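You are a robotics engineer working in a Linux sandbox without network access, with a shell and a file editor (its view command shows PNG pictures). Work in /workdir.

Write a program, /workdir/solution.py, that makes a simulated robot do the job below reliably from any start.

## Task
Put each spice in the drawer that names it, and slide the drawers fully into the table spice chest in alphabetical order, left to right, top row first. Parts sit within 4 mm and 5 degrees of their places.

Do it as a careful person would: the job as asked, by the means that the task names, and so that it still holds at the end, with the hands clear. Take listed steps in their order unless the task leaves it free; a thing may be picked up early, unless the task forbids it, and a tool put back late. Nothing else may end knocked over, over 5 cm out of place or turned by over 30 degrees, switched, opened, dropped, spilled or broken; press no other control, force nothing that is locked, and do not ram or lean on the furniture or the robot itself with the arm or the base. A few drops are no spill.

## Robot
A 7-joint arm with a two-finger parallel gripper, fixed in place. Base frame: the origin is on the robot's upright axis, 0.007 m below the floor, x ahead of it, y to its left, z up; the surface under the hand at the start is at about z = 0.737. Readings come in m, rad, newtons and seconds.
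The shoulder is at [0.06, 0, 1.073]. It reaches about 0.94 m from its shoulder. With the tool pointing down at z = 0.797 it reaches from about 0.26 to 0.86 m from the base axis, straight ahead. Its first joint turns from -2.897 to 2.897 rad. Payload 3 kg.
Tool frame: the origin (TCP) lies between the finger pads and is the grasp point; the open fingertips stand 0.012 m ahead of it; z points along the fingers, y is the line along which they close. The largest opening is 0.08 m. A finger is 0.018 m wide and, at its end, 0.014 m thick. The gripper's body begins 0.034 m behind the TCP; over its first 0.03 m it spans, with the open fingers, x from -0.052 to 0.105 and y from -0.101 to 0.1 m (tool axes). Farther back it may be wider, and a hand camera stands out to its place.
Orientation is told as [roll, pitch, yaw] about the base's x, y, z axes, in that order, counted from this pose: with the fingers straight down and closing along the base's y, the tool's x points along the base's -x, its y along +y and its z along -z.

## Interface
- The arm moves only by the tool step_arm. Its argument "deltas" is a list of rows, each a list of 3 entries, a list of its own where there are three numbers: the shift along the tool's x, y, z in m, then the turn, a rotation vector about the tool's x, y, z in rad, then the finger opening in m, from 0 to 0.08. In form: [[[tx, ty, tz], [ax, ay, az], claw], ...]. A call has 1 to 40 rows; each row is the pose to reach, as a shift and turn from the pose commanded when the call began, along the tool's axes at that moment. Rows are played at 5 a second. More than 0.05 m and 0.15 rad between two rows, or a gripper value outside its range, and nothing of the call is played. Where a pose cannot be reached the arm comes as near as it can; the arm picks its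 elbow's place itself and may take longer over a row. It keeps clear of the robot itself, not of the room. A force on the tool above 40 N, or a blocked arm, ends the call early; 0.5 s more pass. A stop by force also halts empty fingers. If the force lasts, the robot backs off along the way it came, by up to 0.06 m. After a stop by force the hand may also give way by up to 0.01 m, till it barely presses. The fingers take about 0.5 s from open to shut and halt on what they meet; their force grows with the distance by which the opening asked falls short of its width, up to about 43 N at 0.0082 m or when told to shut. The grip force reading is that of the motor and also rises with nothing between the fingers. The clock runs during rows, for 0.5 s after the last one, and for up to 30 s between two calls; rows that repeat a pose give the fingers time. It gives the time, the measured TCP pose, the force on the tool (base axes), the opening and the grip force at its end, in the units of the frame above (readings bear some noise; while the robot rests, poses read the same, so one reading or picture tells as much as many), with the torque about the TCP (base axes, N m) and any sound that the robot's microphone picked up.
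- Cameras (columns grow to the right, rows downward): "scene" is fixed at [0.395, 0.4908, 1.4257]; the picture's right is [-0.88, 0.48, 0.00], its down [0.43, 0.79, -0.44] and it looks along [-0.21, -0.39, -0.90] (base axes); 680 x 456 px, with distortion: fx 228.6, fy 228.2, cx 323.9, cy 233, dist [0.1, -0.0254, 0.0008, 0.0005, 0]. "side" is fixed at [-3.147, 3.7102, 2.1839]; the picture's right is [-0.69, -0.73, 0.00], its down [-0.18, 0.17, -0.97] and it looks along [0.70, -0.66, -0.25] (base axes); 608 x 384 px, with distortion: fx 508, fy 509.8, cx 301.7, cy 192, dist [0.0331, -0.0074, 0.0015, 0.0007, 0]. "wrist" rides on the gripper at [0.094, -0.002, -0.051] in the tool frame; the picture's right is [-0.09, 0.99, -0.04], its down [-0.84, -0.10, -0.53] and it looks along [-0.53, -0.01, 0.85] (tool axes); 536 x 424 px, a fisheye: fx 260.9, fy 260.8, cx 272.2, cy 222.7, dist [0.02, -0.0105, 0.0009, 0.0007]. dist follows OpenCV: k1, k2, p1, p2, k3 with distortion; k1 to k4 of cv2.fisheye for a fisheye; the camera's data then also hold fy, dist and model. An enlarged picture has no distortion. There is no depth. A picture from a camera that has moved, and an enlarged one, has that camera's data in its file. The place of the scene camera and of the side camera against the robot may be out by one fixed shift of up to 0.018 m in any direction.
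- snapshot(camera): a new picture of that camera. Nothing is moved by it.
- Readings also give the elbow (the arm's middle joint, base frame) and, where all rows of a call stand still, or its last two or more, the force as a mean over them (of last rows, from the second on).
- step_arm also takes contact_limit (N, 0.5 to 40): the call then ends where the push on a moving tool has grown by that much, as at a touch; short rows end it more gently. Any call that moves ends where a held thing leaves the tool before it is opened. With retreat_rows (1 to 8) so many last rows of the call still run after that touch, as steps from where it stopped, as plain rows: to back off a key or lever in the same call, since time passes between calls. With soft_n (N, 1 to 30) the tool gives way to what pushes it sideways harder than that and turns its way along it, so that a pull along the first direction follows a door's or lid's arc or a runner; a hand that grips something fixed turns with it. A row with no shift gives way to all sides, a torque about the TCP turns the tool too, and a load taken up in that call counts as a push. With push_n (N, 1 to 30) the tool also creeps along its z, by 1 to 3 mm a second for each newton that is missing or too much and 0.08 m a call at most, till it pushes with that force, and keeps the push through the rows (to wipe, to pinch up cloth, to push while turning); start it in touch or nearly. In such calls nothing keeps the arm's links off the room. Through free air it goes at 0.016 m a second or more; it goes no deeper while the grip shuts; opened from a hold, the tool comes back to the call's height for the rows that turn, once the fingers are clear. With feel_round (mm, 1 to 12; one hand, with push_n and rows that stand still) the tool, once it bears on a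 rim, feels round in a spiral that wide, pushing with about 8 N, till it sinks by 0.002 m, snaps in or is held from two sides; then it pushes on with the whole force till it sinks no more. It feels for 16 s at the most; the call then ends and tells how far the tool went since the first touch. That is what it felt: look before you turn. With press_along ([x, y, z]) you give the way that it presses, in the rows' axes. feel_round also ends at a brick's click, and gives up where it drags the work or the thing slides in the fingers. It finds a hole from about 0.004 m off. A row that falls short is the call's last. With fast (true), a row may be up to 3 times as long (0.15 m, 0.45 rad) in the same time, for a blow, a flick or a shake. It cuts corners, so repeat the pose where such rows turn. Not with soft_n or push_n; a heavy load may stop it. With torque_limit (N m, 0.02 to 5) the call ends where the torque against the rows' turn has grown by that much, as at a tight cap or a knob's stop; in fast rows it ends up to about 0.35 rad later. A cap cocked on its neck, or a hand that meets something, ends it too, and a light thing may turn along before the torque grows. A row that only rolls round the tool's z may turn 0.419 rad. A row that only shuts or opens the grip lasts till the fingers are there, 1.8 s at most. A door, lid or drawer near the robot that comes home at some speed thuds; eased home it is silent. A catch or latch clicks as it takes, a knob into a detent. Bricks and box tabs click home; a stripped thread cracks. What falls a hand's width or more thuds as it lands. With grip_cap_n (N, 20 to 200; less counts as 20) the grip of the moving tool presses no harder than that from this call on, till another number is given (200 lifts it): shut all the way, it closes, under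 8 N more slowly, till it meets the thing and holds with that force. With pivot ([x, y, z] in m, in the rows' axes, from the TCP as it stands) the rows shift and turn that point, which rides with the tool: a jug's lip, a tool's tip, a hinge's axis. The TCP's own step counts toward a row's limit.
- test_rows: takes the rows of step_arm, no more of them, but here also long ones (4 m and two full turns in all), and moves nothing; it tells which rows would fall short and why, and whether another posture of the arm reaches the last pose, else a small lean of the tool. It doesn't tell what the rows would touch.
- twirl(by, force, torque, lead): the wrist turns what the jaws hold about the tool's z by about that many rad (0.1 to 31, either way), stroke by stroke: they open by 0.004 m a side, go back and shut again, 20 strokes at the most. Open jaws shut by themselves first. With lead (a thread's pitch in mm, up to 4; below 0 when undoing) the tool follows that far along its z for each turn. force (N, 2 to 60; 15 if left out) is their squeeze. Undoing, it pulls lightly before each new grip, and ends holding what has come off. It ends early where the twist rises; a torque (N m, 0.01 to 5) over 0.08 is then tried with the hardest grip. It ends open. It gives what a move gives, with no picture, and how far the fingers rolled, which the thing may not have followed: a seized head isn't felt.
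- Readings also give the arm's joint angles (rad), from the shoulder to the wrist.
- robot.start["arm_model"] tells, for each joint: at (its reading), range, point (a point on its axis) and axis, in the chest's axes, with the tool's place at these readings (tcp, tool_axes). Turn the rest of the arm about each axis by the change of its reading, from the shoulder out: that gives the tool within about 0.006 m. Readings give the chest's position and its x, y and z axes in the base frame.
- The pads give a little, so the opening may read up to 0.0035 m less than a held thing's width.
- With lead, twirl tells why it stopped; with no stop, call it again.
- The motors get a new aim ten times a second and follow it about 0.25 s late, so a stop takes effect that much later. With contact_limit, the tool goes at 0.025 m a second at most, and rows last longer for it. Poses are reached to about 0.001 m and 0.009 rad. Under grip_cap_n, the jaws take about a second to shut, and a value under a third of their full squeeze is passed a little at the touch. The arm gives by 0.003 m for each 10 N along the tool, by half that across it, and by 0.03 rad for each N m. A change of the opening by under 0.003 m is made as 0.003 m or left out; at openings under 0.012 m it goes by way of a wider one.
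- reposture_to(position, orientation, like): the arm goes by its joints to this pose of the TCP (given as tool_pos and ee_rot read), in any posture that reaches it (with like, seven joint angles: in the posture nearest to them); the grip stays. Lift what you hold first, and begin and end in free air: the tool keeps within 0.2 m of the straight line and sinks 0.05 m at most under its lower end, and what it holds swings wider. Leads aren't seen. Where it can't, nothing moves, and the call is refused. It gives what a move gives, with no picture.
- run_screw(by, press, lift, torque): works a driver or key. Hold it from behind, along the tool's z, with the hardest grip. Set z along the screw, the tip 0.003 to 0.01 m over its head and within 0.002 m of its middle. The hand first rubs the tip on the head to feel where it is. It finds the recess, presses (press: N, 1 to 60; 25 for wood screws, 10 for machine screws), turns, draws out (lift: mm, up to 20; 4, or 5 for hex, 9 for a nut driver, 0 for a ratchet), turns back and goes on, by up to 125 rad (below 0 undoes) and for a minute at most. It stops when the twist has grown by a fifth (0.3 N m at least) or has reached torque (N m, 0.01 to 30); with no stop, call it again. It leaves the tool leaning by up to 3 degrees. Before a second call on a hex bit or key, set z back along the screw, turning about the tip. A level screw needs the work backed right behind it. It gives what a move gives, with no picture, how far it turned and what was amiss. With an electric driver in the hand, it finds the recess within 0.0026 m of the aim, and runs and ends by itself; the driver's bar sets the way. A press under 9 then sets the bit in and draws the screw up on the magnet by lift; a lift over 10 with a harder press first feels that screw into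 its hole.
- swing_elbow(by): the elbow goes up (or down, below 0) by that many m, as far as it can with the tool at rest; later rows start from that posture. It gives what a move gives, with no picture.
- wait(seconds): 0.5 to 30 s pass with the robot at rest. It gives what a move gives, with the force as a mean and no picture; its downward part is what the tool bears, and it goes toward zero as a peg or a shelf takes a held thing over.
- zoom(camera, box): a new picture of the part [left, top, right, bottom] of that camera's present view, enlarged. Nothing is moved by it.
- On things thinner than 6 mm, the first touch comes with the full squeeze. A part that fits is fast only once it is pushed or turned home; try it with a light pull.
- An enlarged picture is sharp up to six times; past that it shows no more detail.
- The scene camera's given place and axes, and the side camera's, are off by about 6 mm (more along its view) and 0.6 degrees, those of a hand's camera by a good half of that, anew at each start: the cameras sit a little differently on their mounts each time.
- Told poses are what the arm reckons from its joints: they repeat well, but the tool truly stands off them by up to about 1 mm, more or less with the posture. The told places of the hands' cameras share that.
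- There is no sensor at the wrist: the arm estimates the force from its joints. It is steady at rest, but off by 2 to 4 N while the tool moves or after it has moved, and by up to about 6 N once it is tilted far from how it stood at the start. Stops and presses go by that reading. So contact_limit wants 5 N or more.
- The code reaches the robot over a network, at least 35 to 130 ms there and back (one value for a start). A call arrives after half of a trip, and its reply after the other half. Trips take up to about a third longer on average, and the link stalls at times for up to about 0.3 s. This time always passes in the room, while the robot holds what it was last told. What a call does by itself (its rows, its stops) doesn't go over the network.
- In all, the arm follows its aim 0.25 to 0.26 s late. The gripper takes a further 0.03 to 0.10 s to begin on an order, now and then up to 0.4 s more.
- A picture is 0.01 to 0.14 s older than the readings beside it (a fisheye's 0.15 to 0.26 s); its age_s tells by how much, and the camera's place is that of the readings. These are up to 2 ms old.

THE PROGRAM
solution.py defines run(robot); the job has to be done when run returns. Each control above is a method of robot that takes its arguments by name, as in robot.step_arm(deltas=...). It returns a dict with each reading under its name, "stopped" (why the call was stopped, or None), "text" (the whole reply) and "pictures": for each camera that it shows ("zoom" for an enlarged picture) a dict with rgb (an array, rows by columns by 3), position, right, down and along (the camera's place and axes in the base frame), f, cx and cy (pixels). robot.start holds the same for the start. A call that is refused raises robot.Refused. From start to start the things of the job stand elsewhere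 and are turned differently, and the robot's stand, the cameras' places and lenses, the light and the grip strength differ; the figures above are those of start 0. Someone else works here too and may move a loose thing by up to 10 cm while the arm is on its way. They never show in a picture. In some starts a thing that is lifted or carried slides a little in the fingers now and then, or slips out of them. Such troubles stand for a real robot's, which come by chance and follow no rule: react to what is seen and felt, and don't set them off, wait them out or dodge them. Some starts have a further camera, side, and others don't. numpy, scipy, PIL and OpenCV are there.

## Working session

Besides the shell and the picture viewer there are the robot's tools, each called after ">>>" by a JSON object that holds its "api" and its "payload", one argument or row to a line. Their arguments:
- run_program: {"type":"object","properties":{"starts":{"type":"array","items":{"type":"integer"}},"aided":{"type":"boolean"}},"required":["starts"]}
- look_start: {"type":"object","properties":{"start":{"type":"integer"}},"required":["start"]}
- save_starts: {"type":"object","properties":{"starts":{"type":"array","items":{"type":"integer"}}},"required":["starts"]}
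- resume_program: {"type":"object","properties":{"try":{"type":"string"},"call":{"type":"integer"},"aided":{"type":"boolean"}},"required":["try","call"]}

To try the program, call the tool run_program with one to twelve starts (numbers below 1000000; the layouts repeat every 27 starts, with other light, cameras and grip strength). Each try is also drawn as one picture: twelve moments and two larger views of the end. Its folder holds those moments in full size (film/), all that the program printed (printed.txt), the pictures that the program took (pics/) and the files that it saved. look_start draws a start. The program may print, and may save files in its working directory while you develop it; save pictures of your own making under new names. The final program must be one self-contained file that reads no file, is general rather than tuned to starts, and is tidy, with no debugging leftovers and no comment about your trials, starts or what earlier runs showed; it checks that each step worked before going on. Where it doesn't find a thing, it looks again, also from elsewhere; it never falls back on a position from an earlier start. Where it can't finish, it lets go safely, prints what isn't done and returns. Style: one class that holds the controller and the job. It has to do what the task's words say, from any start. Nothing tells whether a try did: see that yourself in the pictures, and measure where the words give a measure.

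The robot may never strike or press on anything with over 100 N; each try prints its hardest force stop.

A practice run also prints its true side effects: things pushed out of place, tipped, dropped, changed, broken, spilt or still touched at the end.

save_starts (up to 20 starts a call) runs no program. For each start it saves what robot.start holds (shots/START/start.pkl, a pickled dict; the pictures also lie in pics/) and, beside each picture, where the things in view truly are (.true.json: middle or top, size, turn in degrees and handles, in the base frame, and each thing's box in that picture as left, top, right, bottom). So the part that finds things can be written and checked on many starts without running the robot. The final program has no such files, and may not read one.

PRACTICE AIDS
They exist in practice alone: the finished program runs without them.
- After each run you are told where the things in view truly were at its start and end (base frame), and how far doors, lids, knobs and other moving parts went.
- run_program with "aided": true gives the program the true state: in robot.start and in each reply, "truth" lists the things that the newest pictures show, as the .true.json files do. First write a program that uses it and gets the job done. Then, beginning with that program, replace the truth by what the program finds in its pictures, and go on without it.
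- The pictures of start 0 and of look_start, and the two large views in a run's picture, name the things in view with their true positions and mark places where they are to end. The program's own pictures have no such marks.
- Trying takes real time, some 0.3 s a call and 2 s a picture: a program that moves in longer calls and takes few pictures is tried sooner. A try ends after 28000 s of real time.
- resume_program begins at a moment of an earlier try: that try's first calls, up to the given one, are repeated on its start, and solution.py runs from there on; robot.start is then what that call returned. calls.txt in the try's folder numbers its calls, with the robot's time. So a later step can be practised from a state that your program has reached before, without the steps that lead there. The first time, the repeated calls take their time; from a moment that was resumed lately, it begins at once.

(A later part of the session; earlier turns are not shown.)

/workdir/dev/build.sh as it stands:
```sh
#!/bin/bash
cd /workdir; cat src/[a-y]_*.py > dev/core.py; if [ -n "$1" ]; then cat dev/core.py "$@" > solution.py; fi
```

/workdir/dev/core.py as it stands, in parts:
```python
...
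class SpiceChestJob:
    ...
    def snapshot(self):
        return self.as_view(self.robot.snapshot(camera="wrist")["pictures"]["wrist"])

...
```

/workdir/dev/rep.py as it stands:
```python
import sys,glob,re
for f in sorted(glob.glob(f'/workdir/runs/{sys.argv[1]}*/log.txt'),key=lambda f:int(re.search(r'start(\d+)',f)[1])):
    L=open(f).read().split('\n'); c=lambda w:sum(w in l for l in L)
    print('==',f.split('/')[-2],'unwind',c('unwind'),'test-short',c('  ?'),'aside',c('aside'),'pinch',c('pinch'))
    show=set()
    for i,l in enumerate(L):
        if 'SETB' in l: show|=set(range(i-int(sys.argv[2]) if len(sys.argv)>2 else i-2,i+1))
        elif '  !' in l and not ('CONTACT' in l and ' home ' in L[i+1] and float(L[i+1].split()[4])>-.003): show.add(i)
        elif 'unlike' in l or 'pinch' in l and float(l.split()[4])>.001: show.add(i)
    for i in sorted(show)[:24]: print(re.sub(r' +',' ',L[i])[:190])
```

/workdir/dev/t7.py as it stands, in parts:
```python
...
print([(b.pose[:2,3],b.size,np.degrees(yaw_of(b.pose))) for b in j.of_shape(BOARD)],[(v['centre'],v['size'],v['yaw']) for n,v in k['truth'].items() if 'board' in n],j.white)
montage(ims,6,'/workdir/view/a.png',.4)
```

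>>> {"api": "run_program", "payload": {
  "starts": [53,54,55,56,57,58,59]
}}

```text
start 53: the program ran to its end; ended at 825 s after 527 calls; force stops 0; side effects: none; picture: runs/037_start53/film.png
truly, at the start (base frame, m): chilli spice drawer middle [0.543, -0.334, 0.752], turned 86.0 degrees; dried chilli middle [0.83, 0.256, 0.752], turned -12.0 degrees; cinnamon spice drawer middle [0.513, 0.418, 0.752], turned -13.0 degrees; cinnamon bundle middle [0.67, -0.325, 0.744], turned 118.0 degrees; garlic spice drawer middle [0.569, -0.204, 0.752], turned 174.0 degrees; small garlic bulb middle [0.503, 0.024, 0.748], turned 66.0 degrees; ginger spice drawer middle [0.57, -0.028, 0.752], turned 154.0 degrees; ginger root middle [0.705, 0.402, 0.742], turned 42.0 degrees; nutmeg spice drawer middle [0.552, 0.289, 0.752], turned -63.0 degrees; large nutmeg middle [0.754, 0.201, 0.754], turned 169.0 degrees; turmeric spice drawer middle [0.519, 0.167, 0.752], turned -109.0 degrees; turmeric finger middle [0.635, -0.08, 0.742], turned 158.0 degrees
truly, at the end (base frame, m): chilli spice drawer middle [0.671, 0.037, 0.826], turned -34.0 degrees; cinnamon spice drawer middle [0.717, 0.006, 0.826], turned -34.0 degrees; garlic spice drawer middle [0.762, -0.025, 0.826], turned -34.0 degrees; ginger spice drawer middle [0.67, 0.038, 0.784], turned -34.0 degrees; nutmeg spice drawer middle [0.716, 0.006, 0.784], turned -34.0 degrees; turmeric spice drawer middle [0.762, -0.025, 0.784], turned -34.0 degrees; table spice chest middle [0.722, 0.015, 0.795], turned -34.0 degrees

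start 54: the program ran to its end; ended at 755 s after 488 calls; force stops 0; side effects: none; picture: runs/037_start54/film.png
truly, at the start (base frame, m): chilli spice drawer middle [0.344, 0.567, 0.754], turned 82.0 degrees; dried chilli middle [0.454, 0.614, 0.754], turned 141.0 degrees; cinnamon spice drawer middle [0.86, 0.078, 0.754], turned 148.0 degrees; cinnamon bundle middle [0.605, 0.319, 0.746], turned -80.0 degrees; garlic spice drawer middle [0.495, 0.357, 0.754], turned 170.0 degrees; small garlic bulb middle [0.774, 0.02, 0.75], turned -132.0 degrees; ginger spice drawer middle [0.279, 0.393, 0.754], turned -90.0 degrees; ginger root middle [0.564, 0.411, 0.744], turned -27.0 degrees; nutmeg spice drawer middle [0.646, 0.119, 0.754], turned -107.0 degrees; large nutmeg middle [0.6, 0.59, 0.746], turned -153.0 degrees; turmeric spice drawer middle [0.518, 0.199, 0.754], turned -105.0 degrees; turmeric finger middle [0.829, 0.182, 0.744], turned -138.0 degrees
truly, at the end (base frame, m): chilli spice drawer middle [0.619, 0.48, 0.829], turned -47.0 degrees; cinnamon spice drawer middle [0.658, 0.438, 0.829], turned -47.0 degrees; garlic spice drawer middle [0.696, 0.397, 0.829], turned -47.0 degrees; ginger spice drawer middle [0.619, 0.48, 0.786], turned -47.0 degrees; nutmeg spice drawer middle [0.657, 0.439, 0.786], turned -47.0 degrees; turmeric spice drawer middle [0.695, 0.398, 0.786], turned -47.0 degrees; table spice chest middle [0.665, 0.446, 0.798], turned -47.0 degrees

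start 55: the program ran to its end; ended at 869 s after 492 calls; force stops 0; side effects: none; picture: runs/037_start55/film.png
truly, at the start (base frame, m): chilli spice drawer middle [0.544, -0.129, 0.751], turned 54.0 degrees; dried chilli middle [0.751, 0.559, 0.751], turned -7.0 degrees; cinnamon spice drawer middle [0.476, 0.702, 0.751], turned 136.0 degrees; cinnamon bundle middle [0.798, 0.192, 0.754], turned 70.0 degrees; garlic spice drawer middle [0.524, 0.263, 0.751], turned 144.0 degrees; small garlic bulb middle [0.687, -0.074, 0.747], turned -45.0 degrees; ginger spice drawer middle [0.399, 0.493, 0.751], turned 59.0 degrees; ginger root middle [0.64, 0.604, 0.752], turned 61.0 degrees; nutmeg spice drawer middle [0.547, 0.503, 0.751], turned 27.0 degrees; large nutmeg middle [0.566, 0.382, 0.744], turned 48.0 degrees; turmeric spice drawer middle [0.5, 0.034, 0.751], turned 180.0 degrees; turmeric finger middle [0.641, 0.084, 0.742], turned 159.0 degrees; table spice chest middle [0.72, 0.334, 0.794], turned -135.0 degrees
truly, at the end (base frame, m): chilli spice drawer middle [0.752, 0.38, 0.825], turned -135.0 degrees; cinnamon spice drawer middle [0.714, 0.342, 0.825], turned -135.0 degrees; garlic spice drawer middle [0.674, 0.301, 0.825], turned -135.0 degrees; ginger spice drawer middle [0.752, 0.379, 0.783], turned -135.0 degrees; nutmeg spice drawer middle [0.713, 0.341, 0.783], turned -135.0 degrees; turmeric spice drawer middle [0.674, 0.302, 0.783], turned -135.0 degrees; table spice chest middle [0.72, 0.334, 0.794], turned -135.0 degrees

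start 56: the program ran to its end; ended at 924 s after 589 calls; force stops 0; side effects: none; picture: runs/037_start56/film.png
truly, at the start (base frame, m): chilli spice drawer middle [0.791, 0.395, 0.75], turned -160.0 degrees; dried chilli middle [0.8, 0.202, 0.751], turned -158.0 degrees; cinnamon spice drawer middle [0.439, -0.316, 0.75], turned -164.0 degrees; cinnamon bundle middle [0.711, -0.339, 0.753], turned -171.0 degrees; garlic spice drawer middle [0.535, 0.252, 0.75], turned -168.0 degrees; small garlic bulb middle [0.804, -0.218, 0.746], turned -178.0 degrees; ginger spice drawer middle [0.539, -0.176, 0.75], turned -94.0 degrees; ginger root middle [0.517, 0.084, 0.741], turned 97.0 degrees; nutmeg spice drawer middle [0.533, 0.0, 0.75], turned 142.0 degrees; large nutmeg middle [0.603, 0.399, 0.743], turned -141.0 degrees; turmeric spice drawer middle [0.543, -0.491, 0.75], turned 162.0 degrees; turmeric finger middle [0.569, -0.117, 0.74], turned -131.0 degrees; table spice chest middle [0.725, -0.073, 0.795], turned -44.0 degrees; beech spice board middle [0.682, -0.31, 0.738], turned -87.0 degrees
truly, at the end (base frame, m): chilli spice drawer middle [0.676, -0.041, 0.827], turned -44.0 degrees; cinnamon spice drawer middle [0.718, -0.081, 0.827], turned -44.0 degrees; garlic spice drawer middle [0.759, -0.12, 0.827], turned -44.0 degrees; ginger spice drawer middle [0.676, -0.041, 0.784], turned -44.0 degrees; nutmeg spice drawer middle [0.717, -0.08, 0.784], turned -44.0 degrees; turmeric spice drawer middle [0.758, -0.119, 0.784], turned -44.0 degrees; table spice chest middle [0.725, -0.073, 0.795], turned -44.0 degrees
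Setback (fill, chilli): it slipped out of the fingers
Setback (fill, nutmeg): it slipped out of the fingers
Setback (insert, cinnamon): it slipped out of the fingers
Setback (insert, nutmeg): it slipped out of the fingers

start 57: the program ran to its end; ended at 855 s after 498 calls; force stops 0; side effects: none; picture: runs/037_start57/film.png
truly, at the start (base frame, m): chilli spice drawer middle [0.672, -0.072, 0.751], turned -91.0 degrees; dried chilli middle [0.713, 0.43, 0.75], turned -68.0 degrees; cinnamon spice drawer middle [0.495, 0.059, 0.751], turned -102.0 degrees; cinnamon bundle middle [0.614, -0.146, 0.744], turned -85.0 degrees; garlic spice drawer middle [0.513, 0.318, 0.751], turned -86.0 degrees; small garlic bulb middle [0.87, -0.117, 0.756], turned -149.0 degrees; ginger spice drawer middle [0.533, 0.225, 0.751], turned 84.0 degrees; ginger root middle [0.625, 0.503, 0.742], turned -124.0 degrees; nutmeg spice drawer middle [0.526, 0.555, 0.751], turned -160.0 degrees; large nutmeg middle [0.641, 0.126, 0.744], turned 29.0 degrees; turmeric spice drawer middle [0.495, -0.149, 0.751], turned -60.0 degrees; turmeric finger middle [0.703, -0.26, 0.741], turned 112.0 degrees; table spice chest middle [0.736, 0.166, 0.793], turned -45.0 degrees
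truly, at the end (base frame, m): chilli spice drawer middle [0.69, 0.198, 0.824], turned -45.0 degrees; cinnamon spice drawer middle [0.729, 0.159, 0.824], turned -45.0 degrees; garlic spice drawer middle [0.767, 0.12, 0.824], turned -45.0 degrees; ginger spice drawer middle [0.691, 0.197, 0.782], turned -45.0 degrees; nutmeg spice drawer middle [0.729, 0.159, 0.782], turned -45.0 degrees; turmeric spice drawer middle [0.767, 0.12, 0.782], turned -45.0 degrees; table spice chest middle [0.736, 0.166, 0.793], turned -45.0 degrees

start 58: the program ran to its end; ended at 1006 s after 602 calls; force stops 0; side effects: none; picture: runs/037_start58/film.png
truly, at the start (base frame, m): chilli spice drawer middle [0.569, 0.369, 0.739], turned 73.0 degrees; dried chilli middle [0.846, 0.218, 0.739], turned -90.0 degrees; cinnamon spice drawer middle [0.516, 0.0, 0.739], turned 153.0 degrees; cinnamon bundle middle [0.683, -0.403, 0.732], turned 83.0 degrees; garlic spice drawer middle [0.524, -0.118, 0.739], turned 71.0 degrees; ginger spice drawer middle [0.388, -0.39, 0.739], turned 169.0 degrees; ginger root middle [0.679, 0.381, 0.73], turned 145.0 degrees; nutmeg spice drawer middle [0.644, -0.197, 0.739], turned -137.0 degrees; large nutmeg middle [0.796, 0.07, 0.732], turned 132.0 degrees; turmeric spice drawer middle [0.589, 0.193, 0.739], turned 103.0 degrees; turmeric finger middle [0.721, -0.193, 0.739], turned -118.0 degrees
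truly, at the end (base frame, m): chilli spice drawer middle [0.698, 0.047, 0.814], turned -89.0 degrees; cinnamon spice drawer middle [0.7, -0.007, 0.814], turned -88.0 degrees; garlic spice drawer middle [0.701, -0.063, 0.814], turned -88.0 degrees; ginger spice drawer middle [0.698, 0.047, 0.771], turned -88.0 degrees; nutmeg spice drawer middle [0.7, -0.008, 0.771], turned -88.0 degrees; turmeric spice drawer middle [0.701, -0.063, 0.771], turned -88.0 degrees; table spice chest middle [0.71, -0.008, 0.783], turned -88.0 degrees
Setback (insert, chilli): the drawer does not go into its slot

start 59: the program ran to its end; ended at 747 s after 466 calls; force stops 0; side effects: none; picture: runs/037_start59/film.png
truly, at the start (base frame, m): chilli spice drawer middle [0.5, 0.516, 0.754], turned -56.0 degrees; dried chilli middle [0.711, 0.422, 0.754], turned 82.0 degrees; cinnamon spice drawer middle [0.501, 0.036, 0.754], turned 137.0 degrees; cinnamon bundle middle [0.829, -0.228, 0.746], turned -77.0 degrees; garlic spice drawer middle [0.375, 0.521, 0.754], turned -103.0 degrees; small garlic bulb middle [0.575, 0.217, 0.75], turned 101.0 degrees; ginger spice drawer middle [0.508, -0.107, 0.754], turned 105.0 degrees; ginger root middle [0.757, 0.532, 0.744], turned -153.0 degrees; nutmeg spice drawer middle [0.645, -0.105, 0.754], turned 9.0 degrees; large nutmeg middle [0.651, 0.491, 0.757], turned 22.0 degrees; turmeric spice drawer middle [0.548, 0.309, 0.754], turned -13.0 degrees; turmeric finger middle [0.656, 0.055, 0.744], turned -92.0 degrees; table spice chest middle [0.731, 0.181, 0.797], turned -36.0 degrees; oak spice board middle [0.691, 0.442, 0.742], turned -80.0 degrees
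truly, at the end (base frame, m): chilli spice drawer middle [0.681, 0.205, 0.829], turned -36.0 degrees; cinnamon spice drawer middle [0.725, 0.173, 0.829], turned -36.0 degrees; garlic spice drawer middle [0.77, 0.14, 0.829], turned -36.0 degrees; ginger spice drawer middle [0.68, 0.206, 0.786], turned -36.0 degrees; nutmeg spice drawer middle [0.725, 0.173, 0.786], turned -36.0 degrees; turmeric spice drawer middle [0.77, 0.14, 0.786], turned -36.0 degrees; table spice chest middle [0.731, 0.181, 0.797], turned -36.0 degrees
```

```bash
cd /workdir && ls runs/037_start58 runs/037_start58/film; ls runs/037_start58/pics | wc -l; grep -n -i "contact\|stopped" runs/037_start58/calls.txt | head -40; sed -n 1,5p runs/037_start58/calls.txt; df -h /workdir | tail -1; du -sh runs
```

```text
runs/037_start58:
calls.txt
film
film.png
pics
printed.txt
solution.py

runs/037_start58/film:
00_0s.png
01_42s.png
02_82s.png
03_105s.png
04_161s.png
05_234s.png
06_326s.png
07_455s.png
08_627s.png
09_739s.png
10_870s.png
11_1006s.png
264
1 0.3 s test_rows
2 3.7 s step_arm
3 3.7 s snapshot
4 3.8 s test_rows
5 8.8 s step_arm
/dev/vda        252G  9.6G   72G  12% /
7.4G	runs
```

View /workdir/runs/037_start58/film.png

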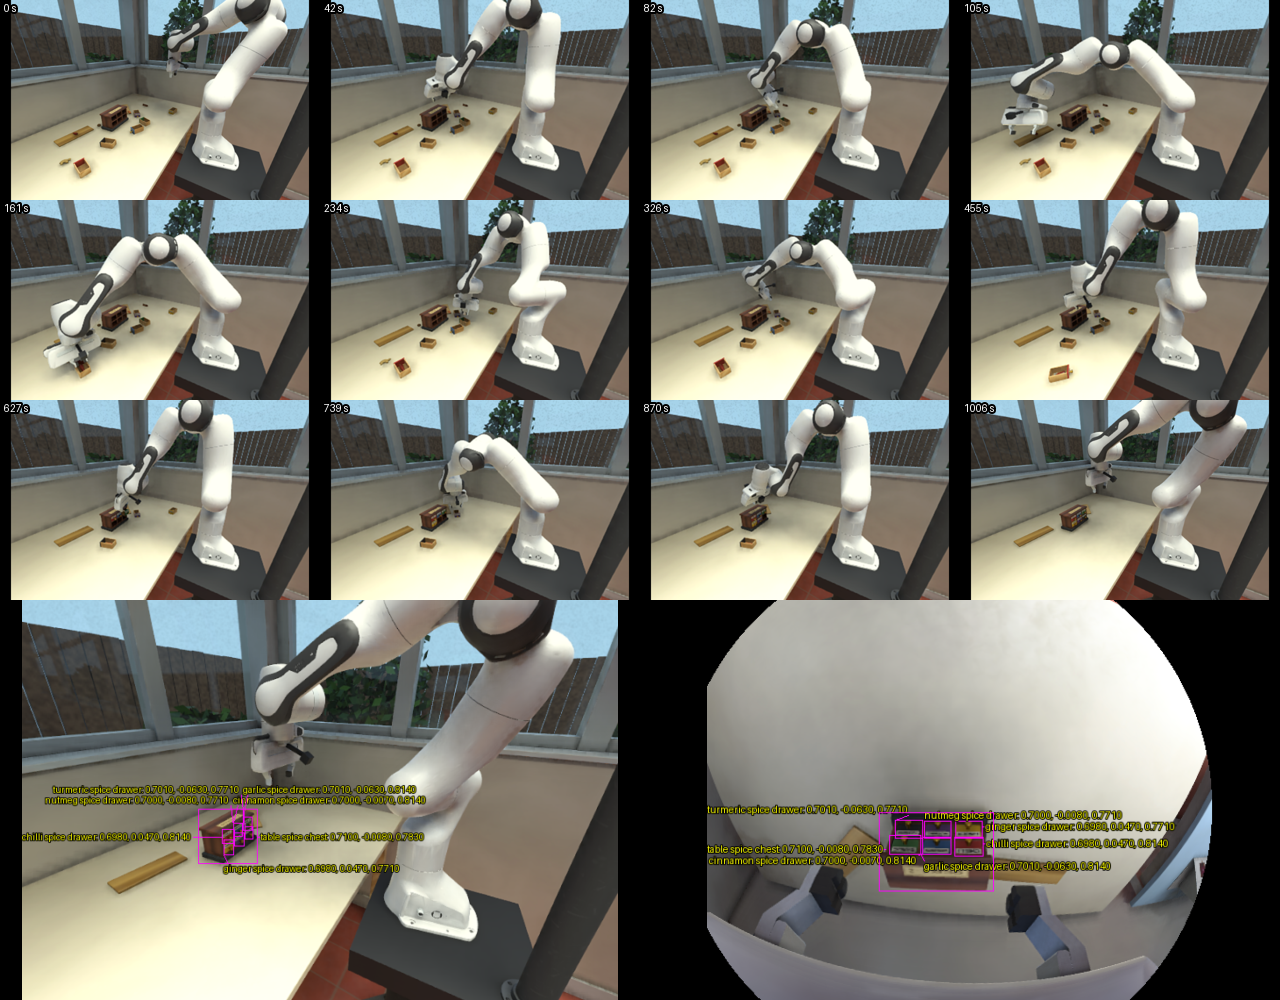

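```bash
cd /workdir && cp solution.py cache/final_037.py && dev/build.sh dev/trace.py
```

```text
(no output)
```

>>> {"api": "run_program", "payload": {
  "starts": [58,60,61,62,63,64,65],
  "aided": true
}}

```text
start 58: the program ran to its end; ended at 863 s after 519 calls; force stops 0; side effects: none; picture: runs/038_start58/film.png
truly, at the start (base frame, m): chilli spice drawer middle [0.569, 0.369, 0.739], turned 73.0 degrees; dried chilli middle [0.846, 0.218, 0.739], turned -90.0 degrees; cinnamon spice drawer middle [0.516, 0.0, 0.739], turned 153.0 degrees; cinnamon bundle middle [0.683, -0.403, 0.732], turned 83.0 degrees; garlic spice drawer middle [0.524, -0.118, 0.739], turned 71.0 degrees; ginger spice drawer middle [0.388, -0.39, 0.739], turned 169.0 degrees; ginger root middle [0.679, 0.381, 0.73], turned 145.0 degrees; nutmeg spice drawer middle [0.644, -0.197, 0.739], turned -137.0 degrees; large nutmeg middle [0.796, 0.07, 0.732], turned 132.0 degrees; turmeric spice drawer middle [0.589, 0.193, 0.739], turned 103.0 degrees; turmeric finger middle [0.721, -0.193, 0.739], turned -118.0 degrees
truly, at the end (base frame, m): chilli spice drawer middle [0.698, 0.048, 0.814], turned -89.0 degrees; cinnamon spice drawer middle [0.7, -0.008, 0.814], turned -89.0 degrees; garlic spice drawer middle [0.701, -0.062, 0.814], turned -89.0 degrees; ginger spice drawer middle [0.699, 0.047, 0.771], turned -89.0 degrees; nutmeg spice drawer middle [0.7, -0.008, 0.771], turned -89.0 degrees; turmeric spice drawer middle [0.701, -0.063, 0.771], turned -89.0 degrees; table spice chest middle [0.71, -0.008, 0.783], turned -89.0 degrees
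cpu 88 MB 305

start 60: the program ran to its end; ended at 845 s after 509 calls; force stops 0; side effects: none; picture: runs/038_start60/film.png
truly, at the start (base frame, m): chilli spice drawer middle [0.497, -0.355, 0.744], turned -161.0 degrees; dried chilli middle [0.781, 0.212, 0.743], turned 150.0 degrees; cinnamon spice drawer middle [0.527, -0.01, 0.744], turned 91.0 degrees; cinnamon bundle middle [0.626, -0.266, 0.746], turned -142.0 degrees; garlic spice drawer middle [0.519, 0.348, 0.744], turned -111.0 degrees; small garlic bulb middle [0.668, -0.318, 0.749], turned 110.0 degrees; ginger spice drawer middle [0.598, 0.124, 0.744], turned -83.0 degrees; ginger root middle [0.783, 0.4, 0.735], turned -90.0 degrees; nutmeg spice drawer middle [0.532, 0.214, 0.744], turned 82.0 degrees; large nutmeg middle [0.541, 0.05, 0.736], turned 142.0 degrees; turmeric spice drawer middle [0.379, -0.089, 0.744], turned -95.0 degrees; turmeric finger middle [0.785, -0.173, 0.734], turned -87.0 degrees; table spice chest middle [0.702, -0.013, 0.79], turned -139.0 degrees
truly, at the end (base frame, m): chilli spice drawer middle [0.738, 0.033, 0.823], turned -139.0 degrees; cinnamon spice drawer middle [0.695, -0.005, 0.823], turned -139.0 degrees; garlic spice drawer middle [0.651, -0.044, 0.823], turned -139.0 degrees; ginger spice drawer middle [0.739, 0.033, 0.778], turned -139.0 degrees; nutmeg spice drawer middle [0.695, -0.005, 0.778], turned -139.0 degrees; turmeric spice drawer middle [0.65, -0.044, 0.778], turned -139.0 degrees; table spice chest middle [0.702, -0.014, 0.79], turned -139.0 degrees
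cpu 85 MB 298

start 61: the program ran to its end; ended at 845 s after 510 calls; force stops 0; side effects: none; picture: runs/038_start61/film.png
truly, at the start (base frame, m): chilli spice drawer middle [0.579, -0.078, 0.749], turned -18.0 degrees; dried chilli middle [0.725, 0.528, 0.747], turned -107.0 degrees; cinnamon spice drawer middle [0.368, 0.075, 0.749], turned -6.0 degrees; cinnamon bundle middle [0.577, 0.154, 0.741], turned 21.0 degrees; garlic spice drawer middle [0.568, 0.42, 0.749], turned -153.0 degrees; small garlic bulb middle [0.784, -0.048, 0.744], turned 131.0 degrees; ginger spice drawer middle [0.493, 0.081, 0.749], turned 107.0 degrees; ginger root middle [0.526, 0.636, 0.739], turned -150.0 degrees; nutmeg spice drawer middle [0.48, 0.546, 0.749], turned 106.0 degrees; large nutmeg middle [0.755, 0.359, 0.741], turned 156.0 degrees; turmeric spice drawer middle [0.484, 0.363, 0.749], turned 156.0 degrees; turmeric finger middle [0.48, -0.096, 0.739], turned 13.0 degrees
truly, at the end (base frame, m): chilli spice drawer middle [0.637, 0.311, 0.823], turned -50.0 degrees; cinnamon spice drawer middle [0.672, 0.268, 0.823], turned -50.0 degrees; garlic spice drawer middle [0.708, 0.225, 0.823], turned -50.0 degrees; ginger spice drawer middle [0.636, 0.311, 0.781], turned -50.0 degrees; nutmeg spice drawer middle [0.672, 0.269, 0.781], turned -50.0 degrees; turmeric spice drawer middle [0.707, 0.226, 0.781], turned -50.0 degrees; table spice chest middle [0.68, 0.275, 0.792], turned -50.0 degrees
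cpu 92 MB 297

start 62: the program ran to its end; ended at 765 s after 466 calls; force stops 0; side effects: none; picture: runs/038_start62/film.png
truly, at the start (base frame, m): chilli spice drawer middle [0.595, -0.288, 0.748], turned -99.0 degrees; dried chilli middle [0.833, 0.28, 0.748], turned 153.0 degrees; cinnamon spice drawer middle [0.605, -0.185, 0.748], turned -117.0 degrees; cinnamon bundle middle [0.78, -0.146, 0.746], turned -174.0 degrees; garlic spice drawer middle [0.623, 0.371, 0.748], turned -72.0 degrees; small garlic bulb middle [0.615, 0.099, 0.744], turned 129.0 degrees; ginger spice drawer middle [0.408, 0.073, 0.748], turned -42.0 degrees; ginger root middle [0.563, 0.476, 0.739], turned 159.0 degrees; nutmeg spice drawer middle [0.628, 0.234, 0.748], turned 122.0 degrees; large nutmeg middle [0.53, 0.082, 0.741], turned 148.0 degrees; turmeric spice drawer middle [0.457, -0.296, 0.748], turned -103.0 degrees; turmeric finger middle [0.497, -0.143, 0.738], turned 5.0 degrees; table spice chest middle [0.706, 0.014, 0.792], turned -150.0 degrees
truly, at the end (base frame, m): chilli spice drawer middle [0.751, 0.052, 0.824], turned -150.0 degrees; cinnamon spice drawer middle [0.701, 0.024, 0.824], turned -150.0 degrees; garlic spice drawer middle [0.651, -0.005, 0.824], turned -150.0 degrees; ginger spice drawer middle [0.749, 0.051, 0.781], turned -150.0 degrees; nutmeg spice drawer middle [0.7, 0.023, 0.781], turned -150.0 degrees; turmeric spice drawer middle [0.651, -0.005, 0.781], turned -150.0 degrees; table spice chest middle [0.706, 0.014, 0.792], turned -150.0 degrees
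cpu 78 MB 294

start 63: the program ran to its end; ended at 887 s after 532 calls; force stops 0; side effects: none; picture: runs/038_start63/film.png
truly, at the start (base frame, m): chilli spice drawer middle [0.555, -0.047, 0.754], turned 87.0 degrees; dried chilli middle [0.775, 0.337, 0.754], turned -124.0 degrees; cinnamon spice drawer middle [0.565, -0.251, 0.754], turned 78.0 degrees; cinnamon bundle middle [0.74, -0.236, 0.756], turned -49.0 degrees; garlic spice drawer middle [0.38, 0.204, 0.754], turned -5.0 degrees; small garlic bulb middle [0.613, 0.022, 0.749], turned -56.0 degrees; ginger spice drawer middle [0.517, 0.048, 0.754], turned 49.0 degrees; ginger root middle [0.677, 0.454, 0.744], turned -111.0 degrees; nutmeg spice drawer middle [0.535, -0.14, 0.754], turned 83.0 degrees; large nutmeg middle [0.514, 0.503, 0.746], turned 82.0 degrees; turmeric spice drawer middle [0.568, 0.337, 0.754], turned -132.0 degrees; turmeric finger middle [0.774, -0.094, 0.743], turned -19.0 degrees; beech spice board middle [0.695, -0.206, 0.741], turned -73.0 degrees
truly, at the end (base frame, m): chilli spice drawer middle [0.673, 0.104, 0.833], turned -69.0 degrees; cinnamon spice drawer middle [0.694, 0.048, 0.833], turned -69.0 degrees; garlic spice drawer middle [0.714, -0.007, 0.833], turned -69.0 degrees; ginger spice drawer middle [0.673, 0.102, 0.788], turned -69.0 degrees; nutmeg spice drawer middle [0.694, 0.048, 0.788], turned -69.0 degrees; turmeric spice drawer middle [0.714, -0.007, 0.788], turned -69.0 degrees; table spice chest middle [0.704, 0.052, 0.8], turned -69.0 degrees
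cpu 87 MB 300

start 64: the program ran to its end; ended at 844 s after 502 calls; force stops 0; side effects: none; picture: runs/038_start64/film.png
truly, at the start (base frame, m): chilli spice drawer middle [0.539, 0.131, 0.74], turned -164.0 degrees; dried chilli middle [0.759, 0.342, 0.74], turned 70.0 degrees; cinnamon spice drawer middle [0.487, 0.41, 0.74], turned -143.0 degrees; cinnamon bundle middle [0.643, -0.401, 0.732], turned 103.0 degrees; garlic spice drawer middle [0.596, 0.261, 0.74], turned -131.0 degrees; small garlic bulb middle [0.924, -0.15, 0.746], turned 39.0 degrees; ginger spice drawer middle [0.745, -0.208, 0.74], turned -102.0 degrees; ginger root middle [0.877, 0.291, 0.73], turned 55.0 degrees; nutmeg spice drawer middle [0.654, -0.022, 0.74], turned -25.0 degrees; large nutmeg middle [0.694, 0.165, 0.732], turned 180.0 degrees; turmeric spice drawer middle [0.507, -0.01, 0.74], turned 99.0 degrees; turmeric finger middle [0.665, -0.13, 0.73], turned 76.0 degrees
truly, at the end (base frame, m): chilli spice drawer middle [0.764, 0.104, 0.815], turned -62.0 degrees; cinnamon spice drawer middle [0.79, 0.055, 0.815], turned -62.0 degrees; garlic spice drawer middle [0.816, 0.005, 0.815], turned -62.0 degrees; ginger spice drawer middle [0.764, 0.104, 0.772], turned -62.0 degrees; nutmeg spice drawer middle [0.79, 0.054, 0.772], turned -62.0 degrees; turmeric spice drawer middle [0.816, 0.005, 0.772], turned -62.0 degrees; table spice chest middle [0.799, 0.06, 0.784], turned -62.0 degrees
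cpu 80 MB 296

start 65: the program ran to its end; ended at 837 s after 496 calls; force stops 0; side effects: none; picture: runs/038_start65/film.png
truly, at the start (base frame, m): chilli spice drawer middle [0.367, 0.285, 0.744], turned -81.0 degrees; dried chilli middle [0.618, 0.516, 0.744], turned -6.0 degrees; cinnamon spice drawer middle [0.491, -0.21, 0.744], turned -155.0 degrees; cinnamon bundle middle [0.832, 0.141, 0.735], turned -78.0 degrees; garlic spice drawer middle [0.62, 0.084, 0.744], turned -34.0 degrees; small garlic bulb middle [0.571, 0.216, 0.74], turned 149.0 degrees; ginger spice drawer middle [0.574, -0.06, 0.744], turned 51.0 degrees; nutmeg spice drawer middle [0.429, 0.671, 0.744], turned -121.0 degrees; large nutmeg middle [0.61, 0.666, 0.737], turned -148.0 degrees; turmeric spice drawer middle [0.422, 0.56, 0.744], turned -108.0 degrees; turmeric finger middle [0.68, -0.15, 0.735], turned -121.0 degrees
truly, at the end (base frame, m): chilli spice drawer middle [0.658, 0.322, 0.82], turned -70.0 degrees; cinnamon spice drawer middle [0.678, 0.269, 0.82], turned -70.0 degrees; garlic spice drawer middle [0.698, 0.216, 0.82], turned -70.0 degrees; ginger spice drawer middle [0.658, 0.322, 0.777], turned -70.0 degrees; nutmeg spice drawer middle [0.678, 0.269, 0.777], turned -70.0 degrees; turmeric spice drawer middle [0.697, 0.217, 0.777], turned -70.0 degrees; table spice chest middle [0.688, 0.273, 0.789], turned -70.0 degrees; oak spice board middle [0.637, 0.511, 0.732], turned -78.0 degrees
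cpu 79 MB 309
```

```bash
cd /workdir && python dev/rep.py 038 3
```

```text
== 038_start58 unwind 6 test-short 0 aside 1 pinch 0
316 unlike [ 0.79 -0.01 -0.66 2.32 0.15 0.91 0.64] [0.965, -0.007, -0.838, 2.32, 0.145, 0.915, 0.641]
== 038_start60 unwind 1 test-short 0 aside 2 pinch 0
454 ! step_arm stopped in row 9: CONTACT 0.0495 [] [-1.1 0.7 2.5] [-0. 0.53 -0.41 2.42 0.75 0.3 -1. ]
== 038_start61 unwind 7 test-short 0 aside 0 pinch 2
256 ! step_arm stopped in row 4: CONTACT 0.0471 [] [-0.2 1.8 -1.5] [ 0.25 0.41 0.19 2.32 -0.09 0.23 -0.2 ]
== 038_start62 unwind 1 test-short 0 aside 0 pinch 0
297 unlike [ 0.84 -0.03 -0.59 2.29 -0.01 0.92 0.47] [0.998, -0.035, -0.752, 2.288, -0.023, 0.922, 0.473]
== 038_start63 unwind 10 test-short 0 aside 1 pinch 0
54 unlike [-0.66 -0.04 0.56 2.33 0.3 0.87 -0.32] [-0.911, -0.049, 0.806, 2.33, 0.328, 0.874, -0.328]
318 unlike [ 0.02 0.03 0. 2.38 0.74 0.61 -0.87] [0.237, 0.035, -0.215, 2.377, 0.745, 0.616, -0.874]
382 ! step_arm stopped in row 9: CONTACT 0.05 [] [-0.7 0.8 2.9] [ 1.06 0.5 -0.43 2.45 0.73 0.3 -0.08]
== 038_start64 unwind 0 test-short 0 aside 1 pinch 2
== 038_start65 unwind 8 test-short 0 aside 0 pinch 0
```

```bash
cd /workdir && grep -B6 -A4 "454   !" runs/038_start60/log.txt | cut -c1-200; grep -B6 -A4 "382   !" runs/038_start63/log.txt | cut -c1-200; awk '$2>430 && $2<560' runs/037_start58/calls.txt | tr '\n' ';' ; ls runs/037_start58/pics | grep png | tr '\n' ' '
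```

```text
437 refit ginger D 0.9144 err[-0.8  0.2  0.6] yaw0.1 tilt0.0/0 age0 
437 refit nutmeg D 0.8371 err[-0.5  0.2  0.8] yaw0.1 tilt0.0/0 age0 
437 slots None  {'chi': (0.0), 'cin': (0.3), 'gar': (0.1), 'gin': (0.1), 'nut': (0.3)} err[-0.8  0.9  0. ] yaw0.1 tilt0.0/0 age0 
444 aside turmeric D cost0.4+1.8 lean0.00 q7 -0.2 r0.33 w49 out0 err[0.7 0.6 1.3] yaw-0.1 tilt0.0/0 age0 
447 hover turmeric D 0.7164 err[0.2 0.  1.3] yaw-0.1 tilt0.0/0 age0 
450 grip turmeric D [0.0495, 0.0493, 0.0, 22.1] err[0.2 0.  1.3] yaw-0.1 tilt0.0/0 age0 
454   ! step_arm stopped in row 9: CONTACT 0.0495 [] [-1.1  0.7  2.5] [-0.    0.53 -0.41  2.42  0.75  0.3  -1.  ]
463 refit None  0.738 err[-0.8  0.6  0. ] yaw0.0 tilt0.0/0 age0 
463 refit chilli D 0.7995 err[-0.3  0.9  0.1] yaw0.0 tilt0.0/0 age0 
463 refit cinnamon D 0.7916 err[-0.5  0.1  0.3] yaw0.0 tilt0.0/0 age0 
463 refit garlic D 0.7768 err[-0.5 -0.1  0.1] yaw0.0 tilt0.0/0 age0 
365 refit cinnamon D 0.8868 err[-1.1  0.2 -0.2] yaw-0.4 tilt0.0/0 age0 
365 refit garlic D 0.8307 err[-1.3  1.  -0.5] yaw-0.4 tilt0.0/0 age0 
365 slots None  {'chi': (-1.0), 'cin': (-0.0), 'gar': (-0.3)} err[-0.8  1.2 -0.9] yaw-0.4 tilt0.0/0 age0 
372 aside ginger D cost0.5+2.1 lean0.00 q7 -2.3 r0.46 w50 out0 err[ 1.3  0.8 -0.1] yaw-0.1 tilt0.0/0 age0 
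375 hover ginger D 0.7394 err[ 0.9  0.2 -0.1] yaw-0.2 tilt0.0/0 age0 
378 grip ginger D [0.05, 0.0498, 0.0, 31.7] err[ 0.9  0.2 -0.1] yaw-0.2 tilt0.0/0 age0 
382   ! step_arm stopped in row 9: CONTACT 0.05 [] [-0.7  0.8  2.9] [ 1.06  0.5  -0.43  2.45  0.73  0.3  -0.08]
389   unwind [ 1.5  0.2 -1.3  2.5  0.   0.2  0.3]
395 refit None  0.8573 err[-0.8  1.  -0.9] yaw-0.5 tilt0.0/0 age0 
395 refit chilli D 0.8796 err[-0.8 -0.  -0.2] yaw-0.5 tilt0.0/0 age0 
395 refit cinnamon D 0.8742 err[-1.1 -0.1 -0.3] yaw-0.5 tilt0.0/0 age0 
263 431.9 s step_arm;264 433.3 s step_arm;265 434.6 s step_arm;266 436.3 s reposture_to;267 437.9 s reposture_to;268 439.5 s reposture_to;269 441.1 s reposture_to;270 441.2 s test_rows;271 446.6 s step_arm;272 446.6 s zoom;273 446.9 s test_rows;274 452.0 s step_arm;275 454.6 s step_arm;276 455.7 s step_arm;277 455.8 s zoom;278 455.9 s test_rows;279 458.6 s step_arm;280 458.7 s zoom;281 458.9 s test_rows;282 462.9 s step_arm;283 462.9 s zoom;284 463.1 s snapshot;285 463.2 s test_rows;286 468.0 s step_arm;287 468.1 s zoom;288 469.3 s step_arm;289 471.8 s step_arm;290 473.2 s step_arm;291 474.9 s step_arm;292 475.2 s test_rows;293 479.5 s step_arm;294 479.6 s zoom;295 481.6 s step_arm;296 483.5 s step_arm;297 487.1 s step_arm;298 488.4 s step_arm;299 490.2 s step_arm;300 490.3 s test_rows;301 495.9 s step_arm;302 498.1 s step_arm;303 499.2 s step_arm;304 499.3 s zoom;305 499.4 s test_rows;306 502.2 s step_arm;307 502.2 s zoom;308 505.9 s step_arm;309 506.0 s test_rows;310 508.3 s step_arm;311 512.9 s step_arm;312 514.2 s step_arm;313 514.3 s test_rows;314 517.1 s step_arm;315 518.4 s step_arm;316 518.5 s zoom;317 519.6 s reposture_to;318 520.7 s reposture_to;319 522.6 s reposture_to;320 524.6 s reposture_to;321 524.6 s test_rows;322 527.6 s step_arm;323 527.6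 s zoom;324 528.1 s test_rows;325 531.1 s step_arm;326 531.2 s zoom;327 531.3 s snapshot;328 531.5 s test_rows;329 533.8 s step_arm;330 533.9 s zoom;331 535.1 s step_arm;332 537.6 s step_arm;333 539.0 s step_arm;334 540.7 s step_arm;335 541.0 s test_rows;336 546.2 s step_arm;337 546.3 s zoom;338 548.2 s step_arm;339 550.2 s step_arm;340 553.7 s step_arm;341 554.9 s step_arm;342 556.6 s step_arm;343 556.8 s test_rows;000_scene.png 000_side.png 000_wrist.png 003_wrist.png 007_wrist.png 010_wrist.png 014_wrist.png 017_wrist.png 021_wrist.png 024_wrist.png 028_wrist.png 031_wrist.png 035_wrist.png 038_wrist.png 042_zoom.png 045_zoom.png 049_zoom.png 052_zoom.png 056_zoom.png 059_zoom.png 063_zoom.png 072_zoom.png 075_zoom.png 079_zoom.png 082_zoom.png 085_zoom.png 089_zoom.png 093_zoom.png 096_zoom.png 101_zoom.png 104_zoom.png 108_zoom.png 111_zoom.png 115_zoom.png 116_wrist.png 121_zoom.png 131_zoom.png 139_zoom.png 143_zoom.png 144_wrist.png 147_zoom.png 156_zoom.png 163_zoom.png 167_zoom.png 168_wrist.png 171_zoom.png 180_zoom.png 187_zoom.png 191_zoom.png 192_wrist.png 195_zoom.png 205_zoom.png 212_zoom.png 215_zoom.png 216_wrist.png 220_zoom.png 228_zoom.png 236_zoom.png 239_zoom.png 240_wrist.png 243_zoom.png 251_zoom.png 259_zoom.png 263_zoom.png 266_zoom.png 269_zoom.png 270_wrist.png 273_zoom.png 282_zoom.png 288_zoom.png 293_zoom.png 311_zoom.png 317_zoom.png 320_zoom.png 323_zoom.png 324_wrist.png 327_zoom.png 335_zoom.png 345_zoom.png 348_zoom.png 358_zoom.png 365_zoom.png 368_zoom.png 369_wrist.png 373_zoom.png 380_zoom.png 391_zoom.png 394_zoom.png 403_zoom.png 406_zoom.png 409_zoom.png 410_wrist.png 414_zoom.png 422_zoom.png 433_zoom.png 436_zoom.png 445_zoom.png 448_zoom.png 451_zoom.png 452_wrist.png 456_zoom.png 463_zoom.png 473_zoom.png 476_zoom.png 487_zoom.png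 490_zoom.png 493_zoom.png 494_wrist.png 497_zoom.png 501_zoom.png 514_zoom.png 521_zoom.png 524_zoom.png 525_wrist.png 528_zoom.png 536_zoom.png 549_zoom.png 552_zoom.png 567_zoom.png 570_zoom.png 587_zoom.png 590_zoom.png 606_zoom.png 610_zoom.png 613_zoom.png 614_wrist.png 617_zoom.png 624_zoom.png 638_zoom.png 641_zoom.png 651_zoom.png 654_zoom.png 
```

```bash
cd /workdir && python - <<'EOF'
L=[l.split() for l in open('runs/037_start58/calls.txt')]
s=''.join({'step_arm':'s','zoom':'Z','test_rows':'t','snapshot':'N','reposture_to':'r'}[l[3]] for l in L)
for i in range(0,len(s),100): print(i+1,s[i:i+100])
EOF
cat runs/037_start58/printed.txt; cat runs/037_start58/pics/311_zoom.json | head -c 600; grep -n "def montage" -A8 dev/dl.py
```

```text
1 tsNtsNtsNtsNtsNtsNtsNtsNtsNtsNtsNtsZtsZtsZtsZtsZtsZtsZrrrrtsZtsZtsZtsZtsZtsZtsZtsZtsZtsZtsZtsZtsZNts
101 sZsssstssZsssstsZtsZNtsZsssstsZsssstsZtsZNtsZsssstsZsssstsZtsZNtsZsssstssZsssstsZtsZNtsZsssstsZsssst
201 sZtsZNtsZsssstsZsssstsZtssZtsZtsZNtsZsssstssZssssZssssZssssstssssrrrrtsZtsssZtsZtsZNtsZsssstsZssssst
301 sssZtsZstssstssZrrrrtsZtsZNtsZsssstsZssssstsssZtsZstssstssZtsZtsZNtsZsssstssZssssstsssZtsZstssstssZt
401 sZtsZNtsZsssstsZssssstsssZtsZstssstsssZtsZtsZNtsZtsZsssstsssstssZrrrrtsZtsZNtsZsssstsZsssssrrrrtssZt
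501 sZstssssrrrrtssZtsZstsssssrrrrtsssZtsZstsssssrrrrtsssZtsZtsZNtsZsssstsZsssssrrrrtssZtsZstssstsssZtsZ
601 ts
Setback (insert, chilli): the drawer does not go into its slot
{"position": [0.4624, 0.3545, 0.9808], "right": [0.441, -0.8975, 0.0022], "down": [-0.825, -0.4044, 0.3946], "along": [-0.3533, -0.1758, -0.9189], "f": 680.3, "cx": 269.2, "cy": 607.0, "age_s": 0.205}
```

```bash
cd /workdir && cat > dev/pics.py <<'EOF'
import sys,glob,cv2,numpy as np
run=glob.glob(f'/workdir/runs/{sys.argv[1]}')[0]; a,b=int(sys.argv[2]),int(sys.argv[3]); cols=int(sys.argv[4]); sc=float(sys.argv[5])
C=[int(l.split()[0]) for l in open(run+'/calls.txt') if l.split()[3] in('zoom','snapshot')]
P=sorted((p for p in glob.glob(run+'/pics/*.png') if '/000_' not in p),key=lambda p:int(p.split('/')[-1].split('_')[0])); print(len(C),len(P))
ims=[]
for c,p in zip(C,P):
    if a<=c<=b:
        im=cv2.imread(p); k=min(536*sc/im.shape[1],424*sc/im.shape[0]); im=cv2.resize(im,None,fx=k,fy=k,interpolation=cv2.INTER_AREA); o=np.zeros((int(424*sc)+1,int(536*sc)+1,3),np.uint8); o[:im.shape[0],:im.shape[1]]=im; cv2.putText(o,str(c),(3,15),0,.5,(0,255,255),1); ims.append(o)
while len(ims)%cols: ims.append(ims[0]*0)
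cv2.imwrite('/workdir/view/a.png',np.vstack([np.hstack(ims[i:i+cols]) for i in range(0,len(ims),cols)]))
EOF
python dev/pics.py 037_start58 225 295 4 .7
```

```text
129 129
```

View /workdir/view/a.png

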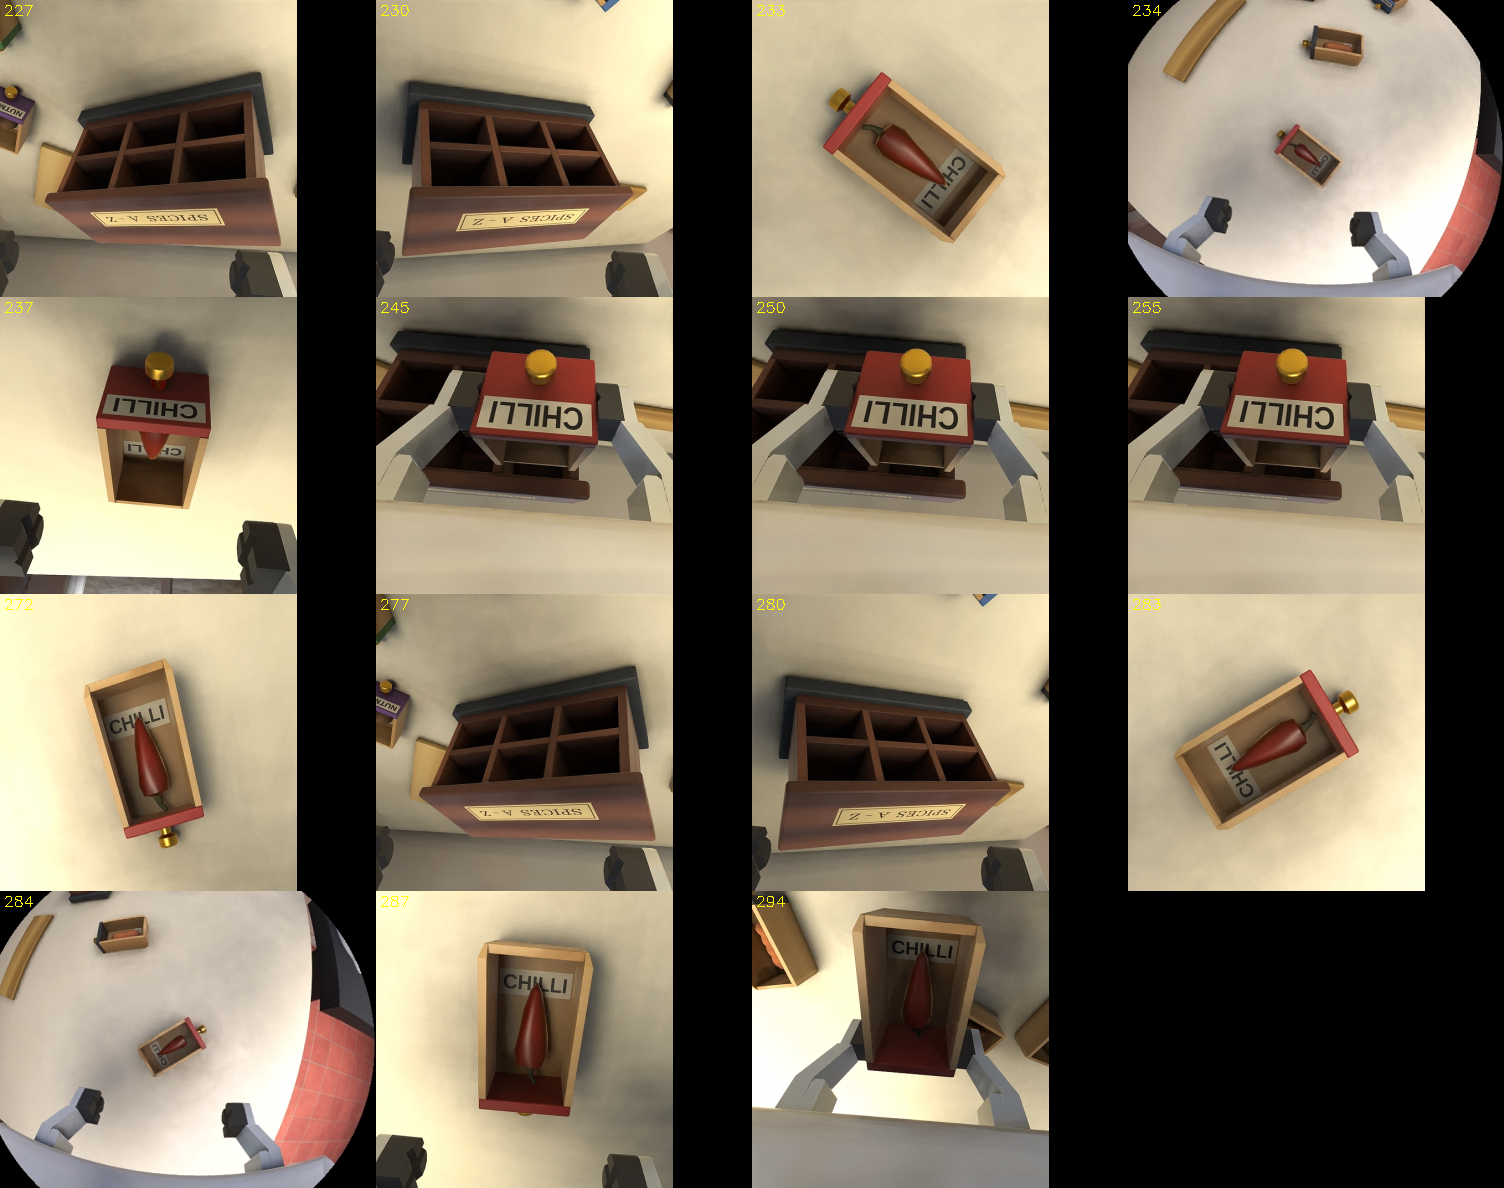

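```bash
cd /workdir && sed -n 244,260p runs/037_start58/calls.txt | tr '\n' ';'; cat > solution.py <<'EOF'
import numpy as np
def run(robot):
    print(robot.start['text'][:900])
    r=robot.snapshot(camera='wrist')
    T={t['name']:t for t in r['truth']}
    for k in T:
        if 'chest' in k or 'chilli' in k: print({a:b for a,b in T[k].items() if a!='box'})
    c=T['table spice chest']; d=T['chilli spice drawer']; y=np.radians(c['yaw']); R=np.array([[np.cos(y),-np.sin(y),0],[np.sin(y),np.cos(y),0],[0,0,1]])
    print((np.subtract(d['centre'],c['centre'])@R*1000).round(1))
EOF
```

```text
244 395.7 s step_arm;245 395.8 s zoom;246 397.6 s step_arm;247 399.6 s step_arm;248 401.8 s step_arm;249 404.7 s step_arm;250 404.8 s zoom;251 406.6 s step_arm;252 408.6 s step_arm;253 410.8 s step_arm;254 413.7 s step_arm;255 413.8 s zoom;256 415.7 s step_arm;257 417.6 s step_arm;258 419.8 s step_arm;259 422.8 s step_arm;260 424.1 s step_arm;
```

>>> {"api": "resume_program", "payload": {
  "try": "037_start58",
  "call": 248,
  "aided": true
}}

```text
start 58: the program ran to its end; ended at 402 s after 1 calls; force stops 0; side effects: sc drawer chilli is still touched; picture: runs/039_start58/film.png
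truly, at the start (base frame, m): chilli spice drawer middle [0.569, 0.369, 0.739], turned 73.0 degrees; dried chilli middle [0.846, 0.218, 0.739], turned -90.0 degrees; cinnamon spice drawer middle [0.516, 0.0, 0.739], turned 153.0 degrees; cinnamon bundle middle [0.683, -0.403, 0.732], turned 83.0 degrees; garlic spice drawer middle [0.524, -0.118, 0.739], turned 71.0 degrees; ginger spice drawer middle [0.388, -0.39, 0.739], turned 169.0 degrees; ginger root middle [0.679, 0.381, 0.73], turned 145.0 degrees; nutmeg spice drawer middle [0.644, -0.197, 0.739], turned -137.0 degrees; large nutmeg middle [0.796, 0.07, 0.732], turned 132.0 degrees; turmeric spice drawer middle [0.589, 0.193, 0.739], turned 103.0 degrees; turmeric finger middle [0.721, -0.193, 0.739], turned -118.0 degrees
truly, at the end (base frame, m): chilli spice drawer middle [0.637, 0.045, 0.813], turned -89.0 degrees; cinnamon spice drawer middle [0.516, 0.0, 0.739], turned 153.0 degrees; cinnamon bundle middle [0.512, -0.007, 0.736], turned 160.0 degrees; garlic spice drawer middle [0.524, -0.118, 0.739], turned 71.0 degrees; small garlic bulb middle [0.516, -0.113, 0.739], turned 53.0 degrees; ginger spice drawer middle [0.388, -0.39, 0.739], turned 169.0 degrees; nutmeg spice drawer middle [0.644, -0.197, 0.739], turned -137.0 degrees; large nutmeg middle [0.651, -0.203, 0.736], turned -5.0 degrees; turmeric spice drawer middle [0.589, 0.193, 0.739], turned 103.0 degrees; turmeric finger middle [0.579, 0.191, 0.734], turned 103.0 degrees; table spice chest middle [0.708, -0.008, 0.783], turned -88.0 degrees; oak spice board middle [0.844, 0.218, 0.727], turned -98.0 degrees; beech spice board middle [0.809, -0.243, 0.727], turned -43.0 degrees
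time: 401.8
tool_pos: [0.6115, 0.0455, 0.8187]
ee_rot: [0.002, -0.21, 0.02]
contact_force: [1.0, 0.6, -1.0]
torque: [-0.01, 0.03, -0.12]
opening: 0.0469
gripper_force: 28.7
joint angles: [-0.047, 0.723, 0.215, 1.665, 2.848, -0.572, -2.829]
elbow: [0.3299, 0.0049, 1.2569]
out of reach, approached as far as the arm can: row 8 (row 8: joint 5, 6 at its end (1 is at the shoulder); short by 0.006 m and 0.017 rad)
joints allow a turn about the tool's z of: [4.887, -0.873]
chest position: [-0.0, 0.0001, 1.0729]
chest axes: [[1.0, 0.0, 0.0], [0.0, 1.0, 0.0], [0.0, 0.0, 1.0]]
{'name': 'chilli spice drawer', 'centre': [0.637, 0.045, 0.813], 'size': [0.047, 0.095, 0.034], 'yaw': -89.0, 'tilt': 1, 'foot_top_z': [0.796, 0.831]}
{'name': 'dried chilli', 'centre': [0.644, 0.045, 0.807], 'size': [0.016, 0.047, 0.016], 'yaw': -89.0, 'tilt': 3, 'foot_top_z': [0.798, 0.817]}
{'name': 'table spice chest', 'centre': [0.708, -0.008, 0.783], 'size': [0.191, 0.098, 0.12], 'yaw': -88.0, 'tilt': 0, 'foot_top_z': [0.723, 0.843]}
[-55.4 -69.1  30. ]
```

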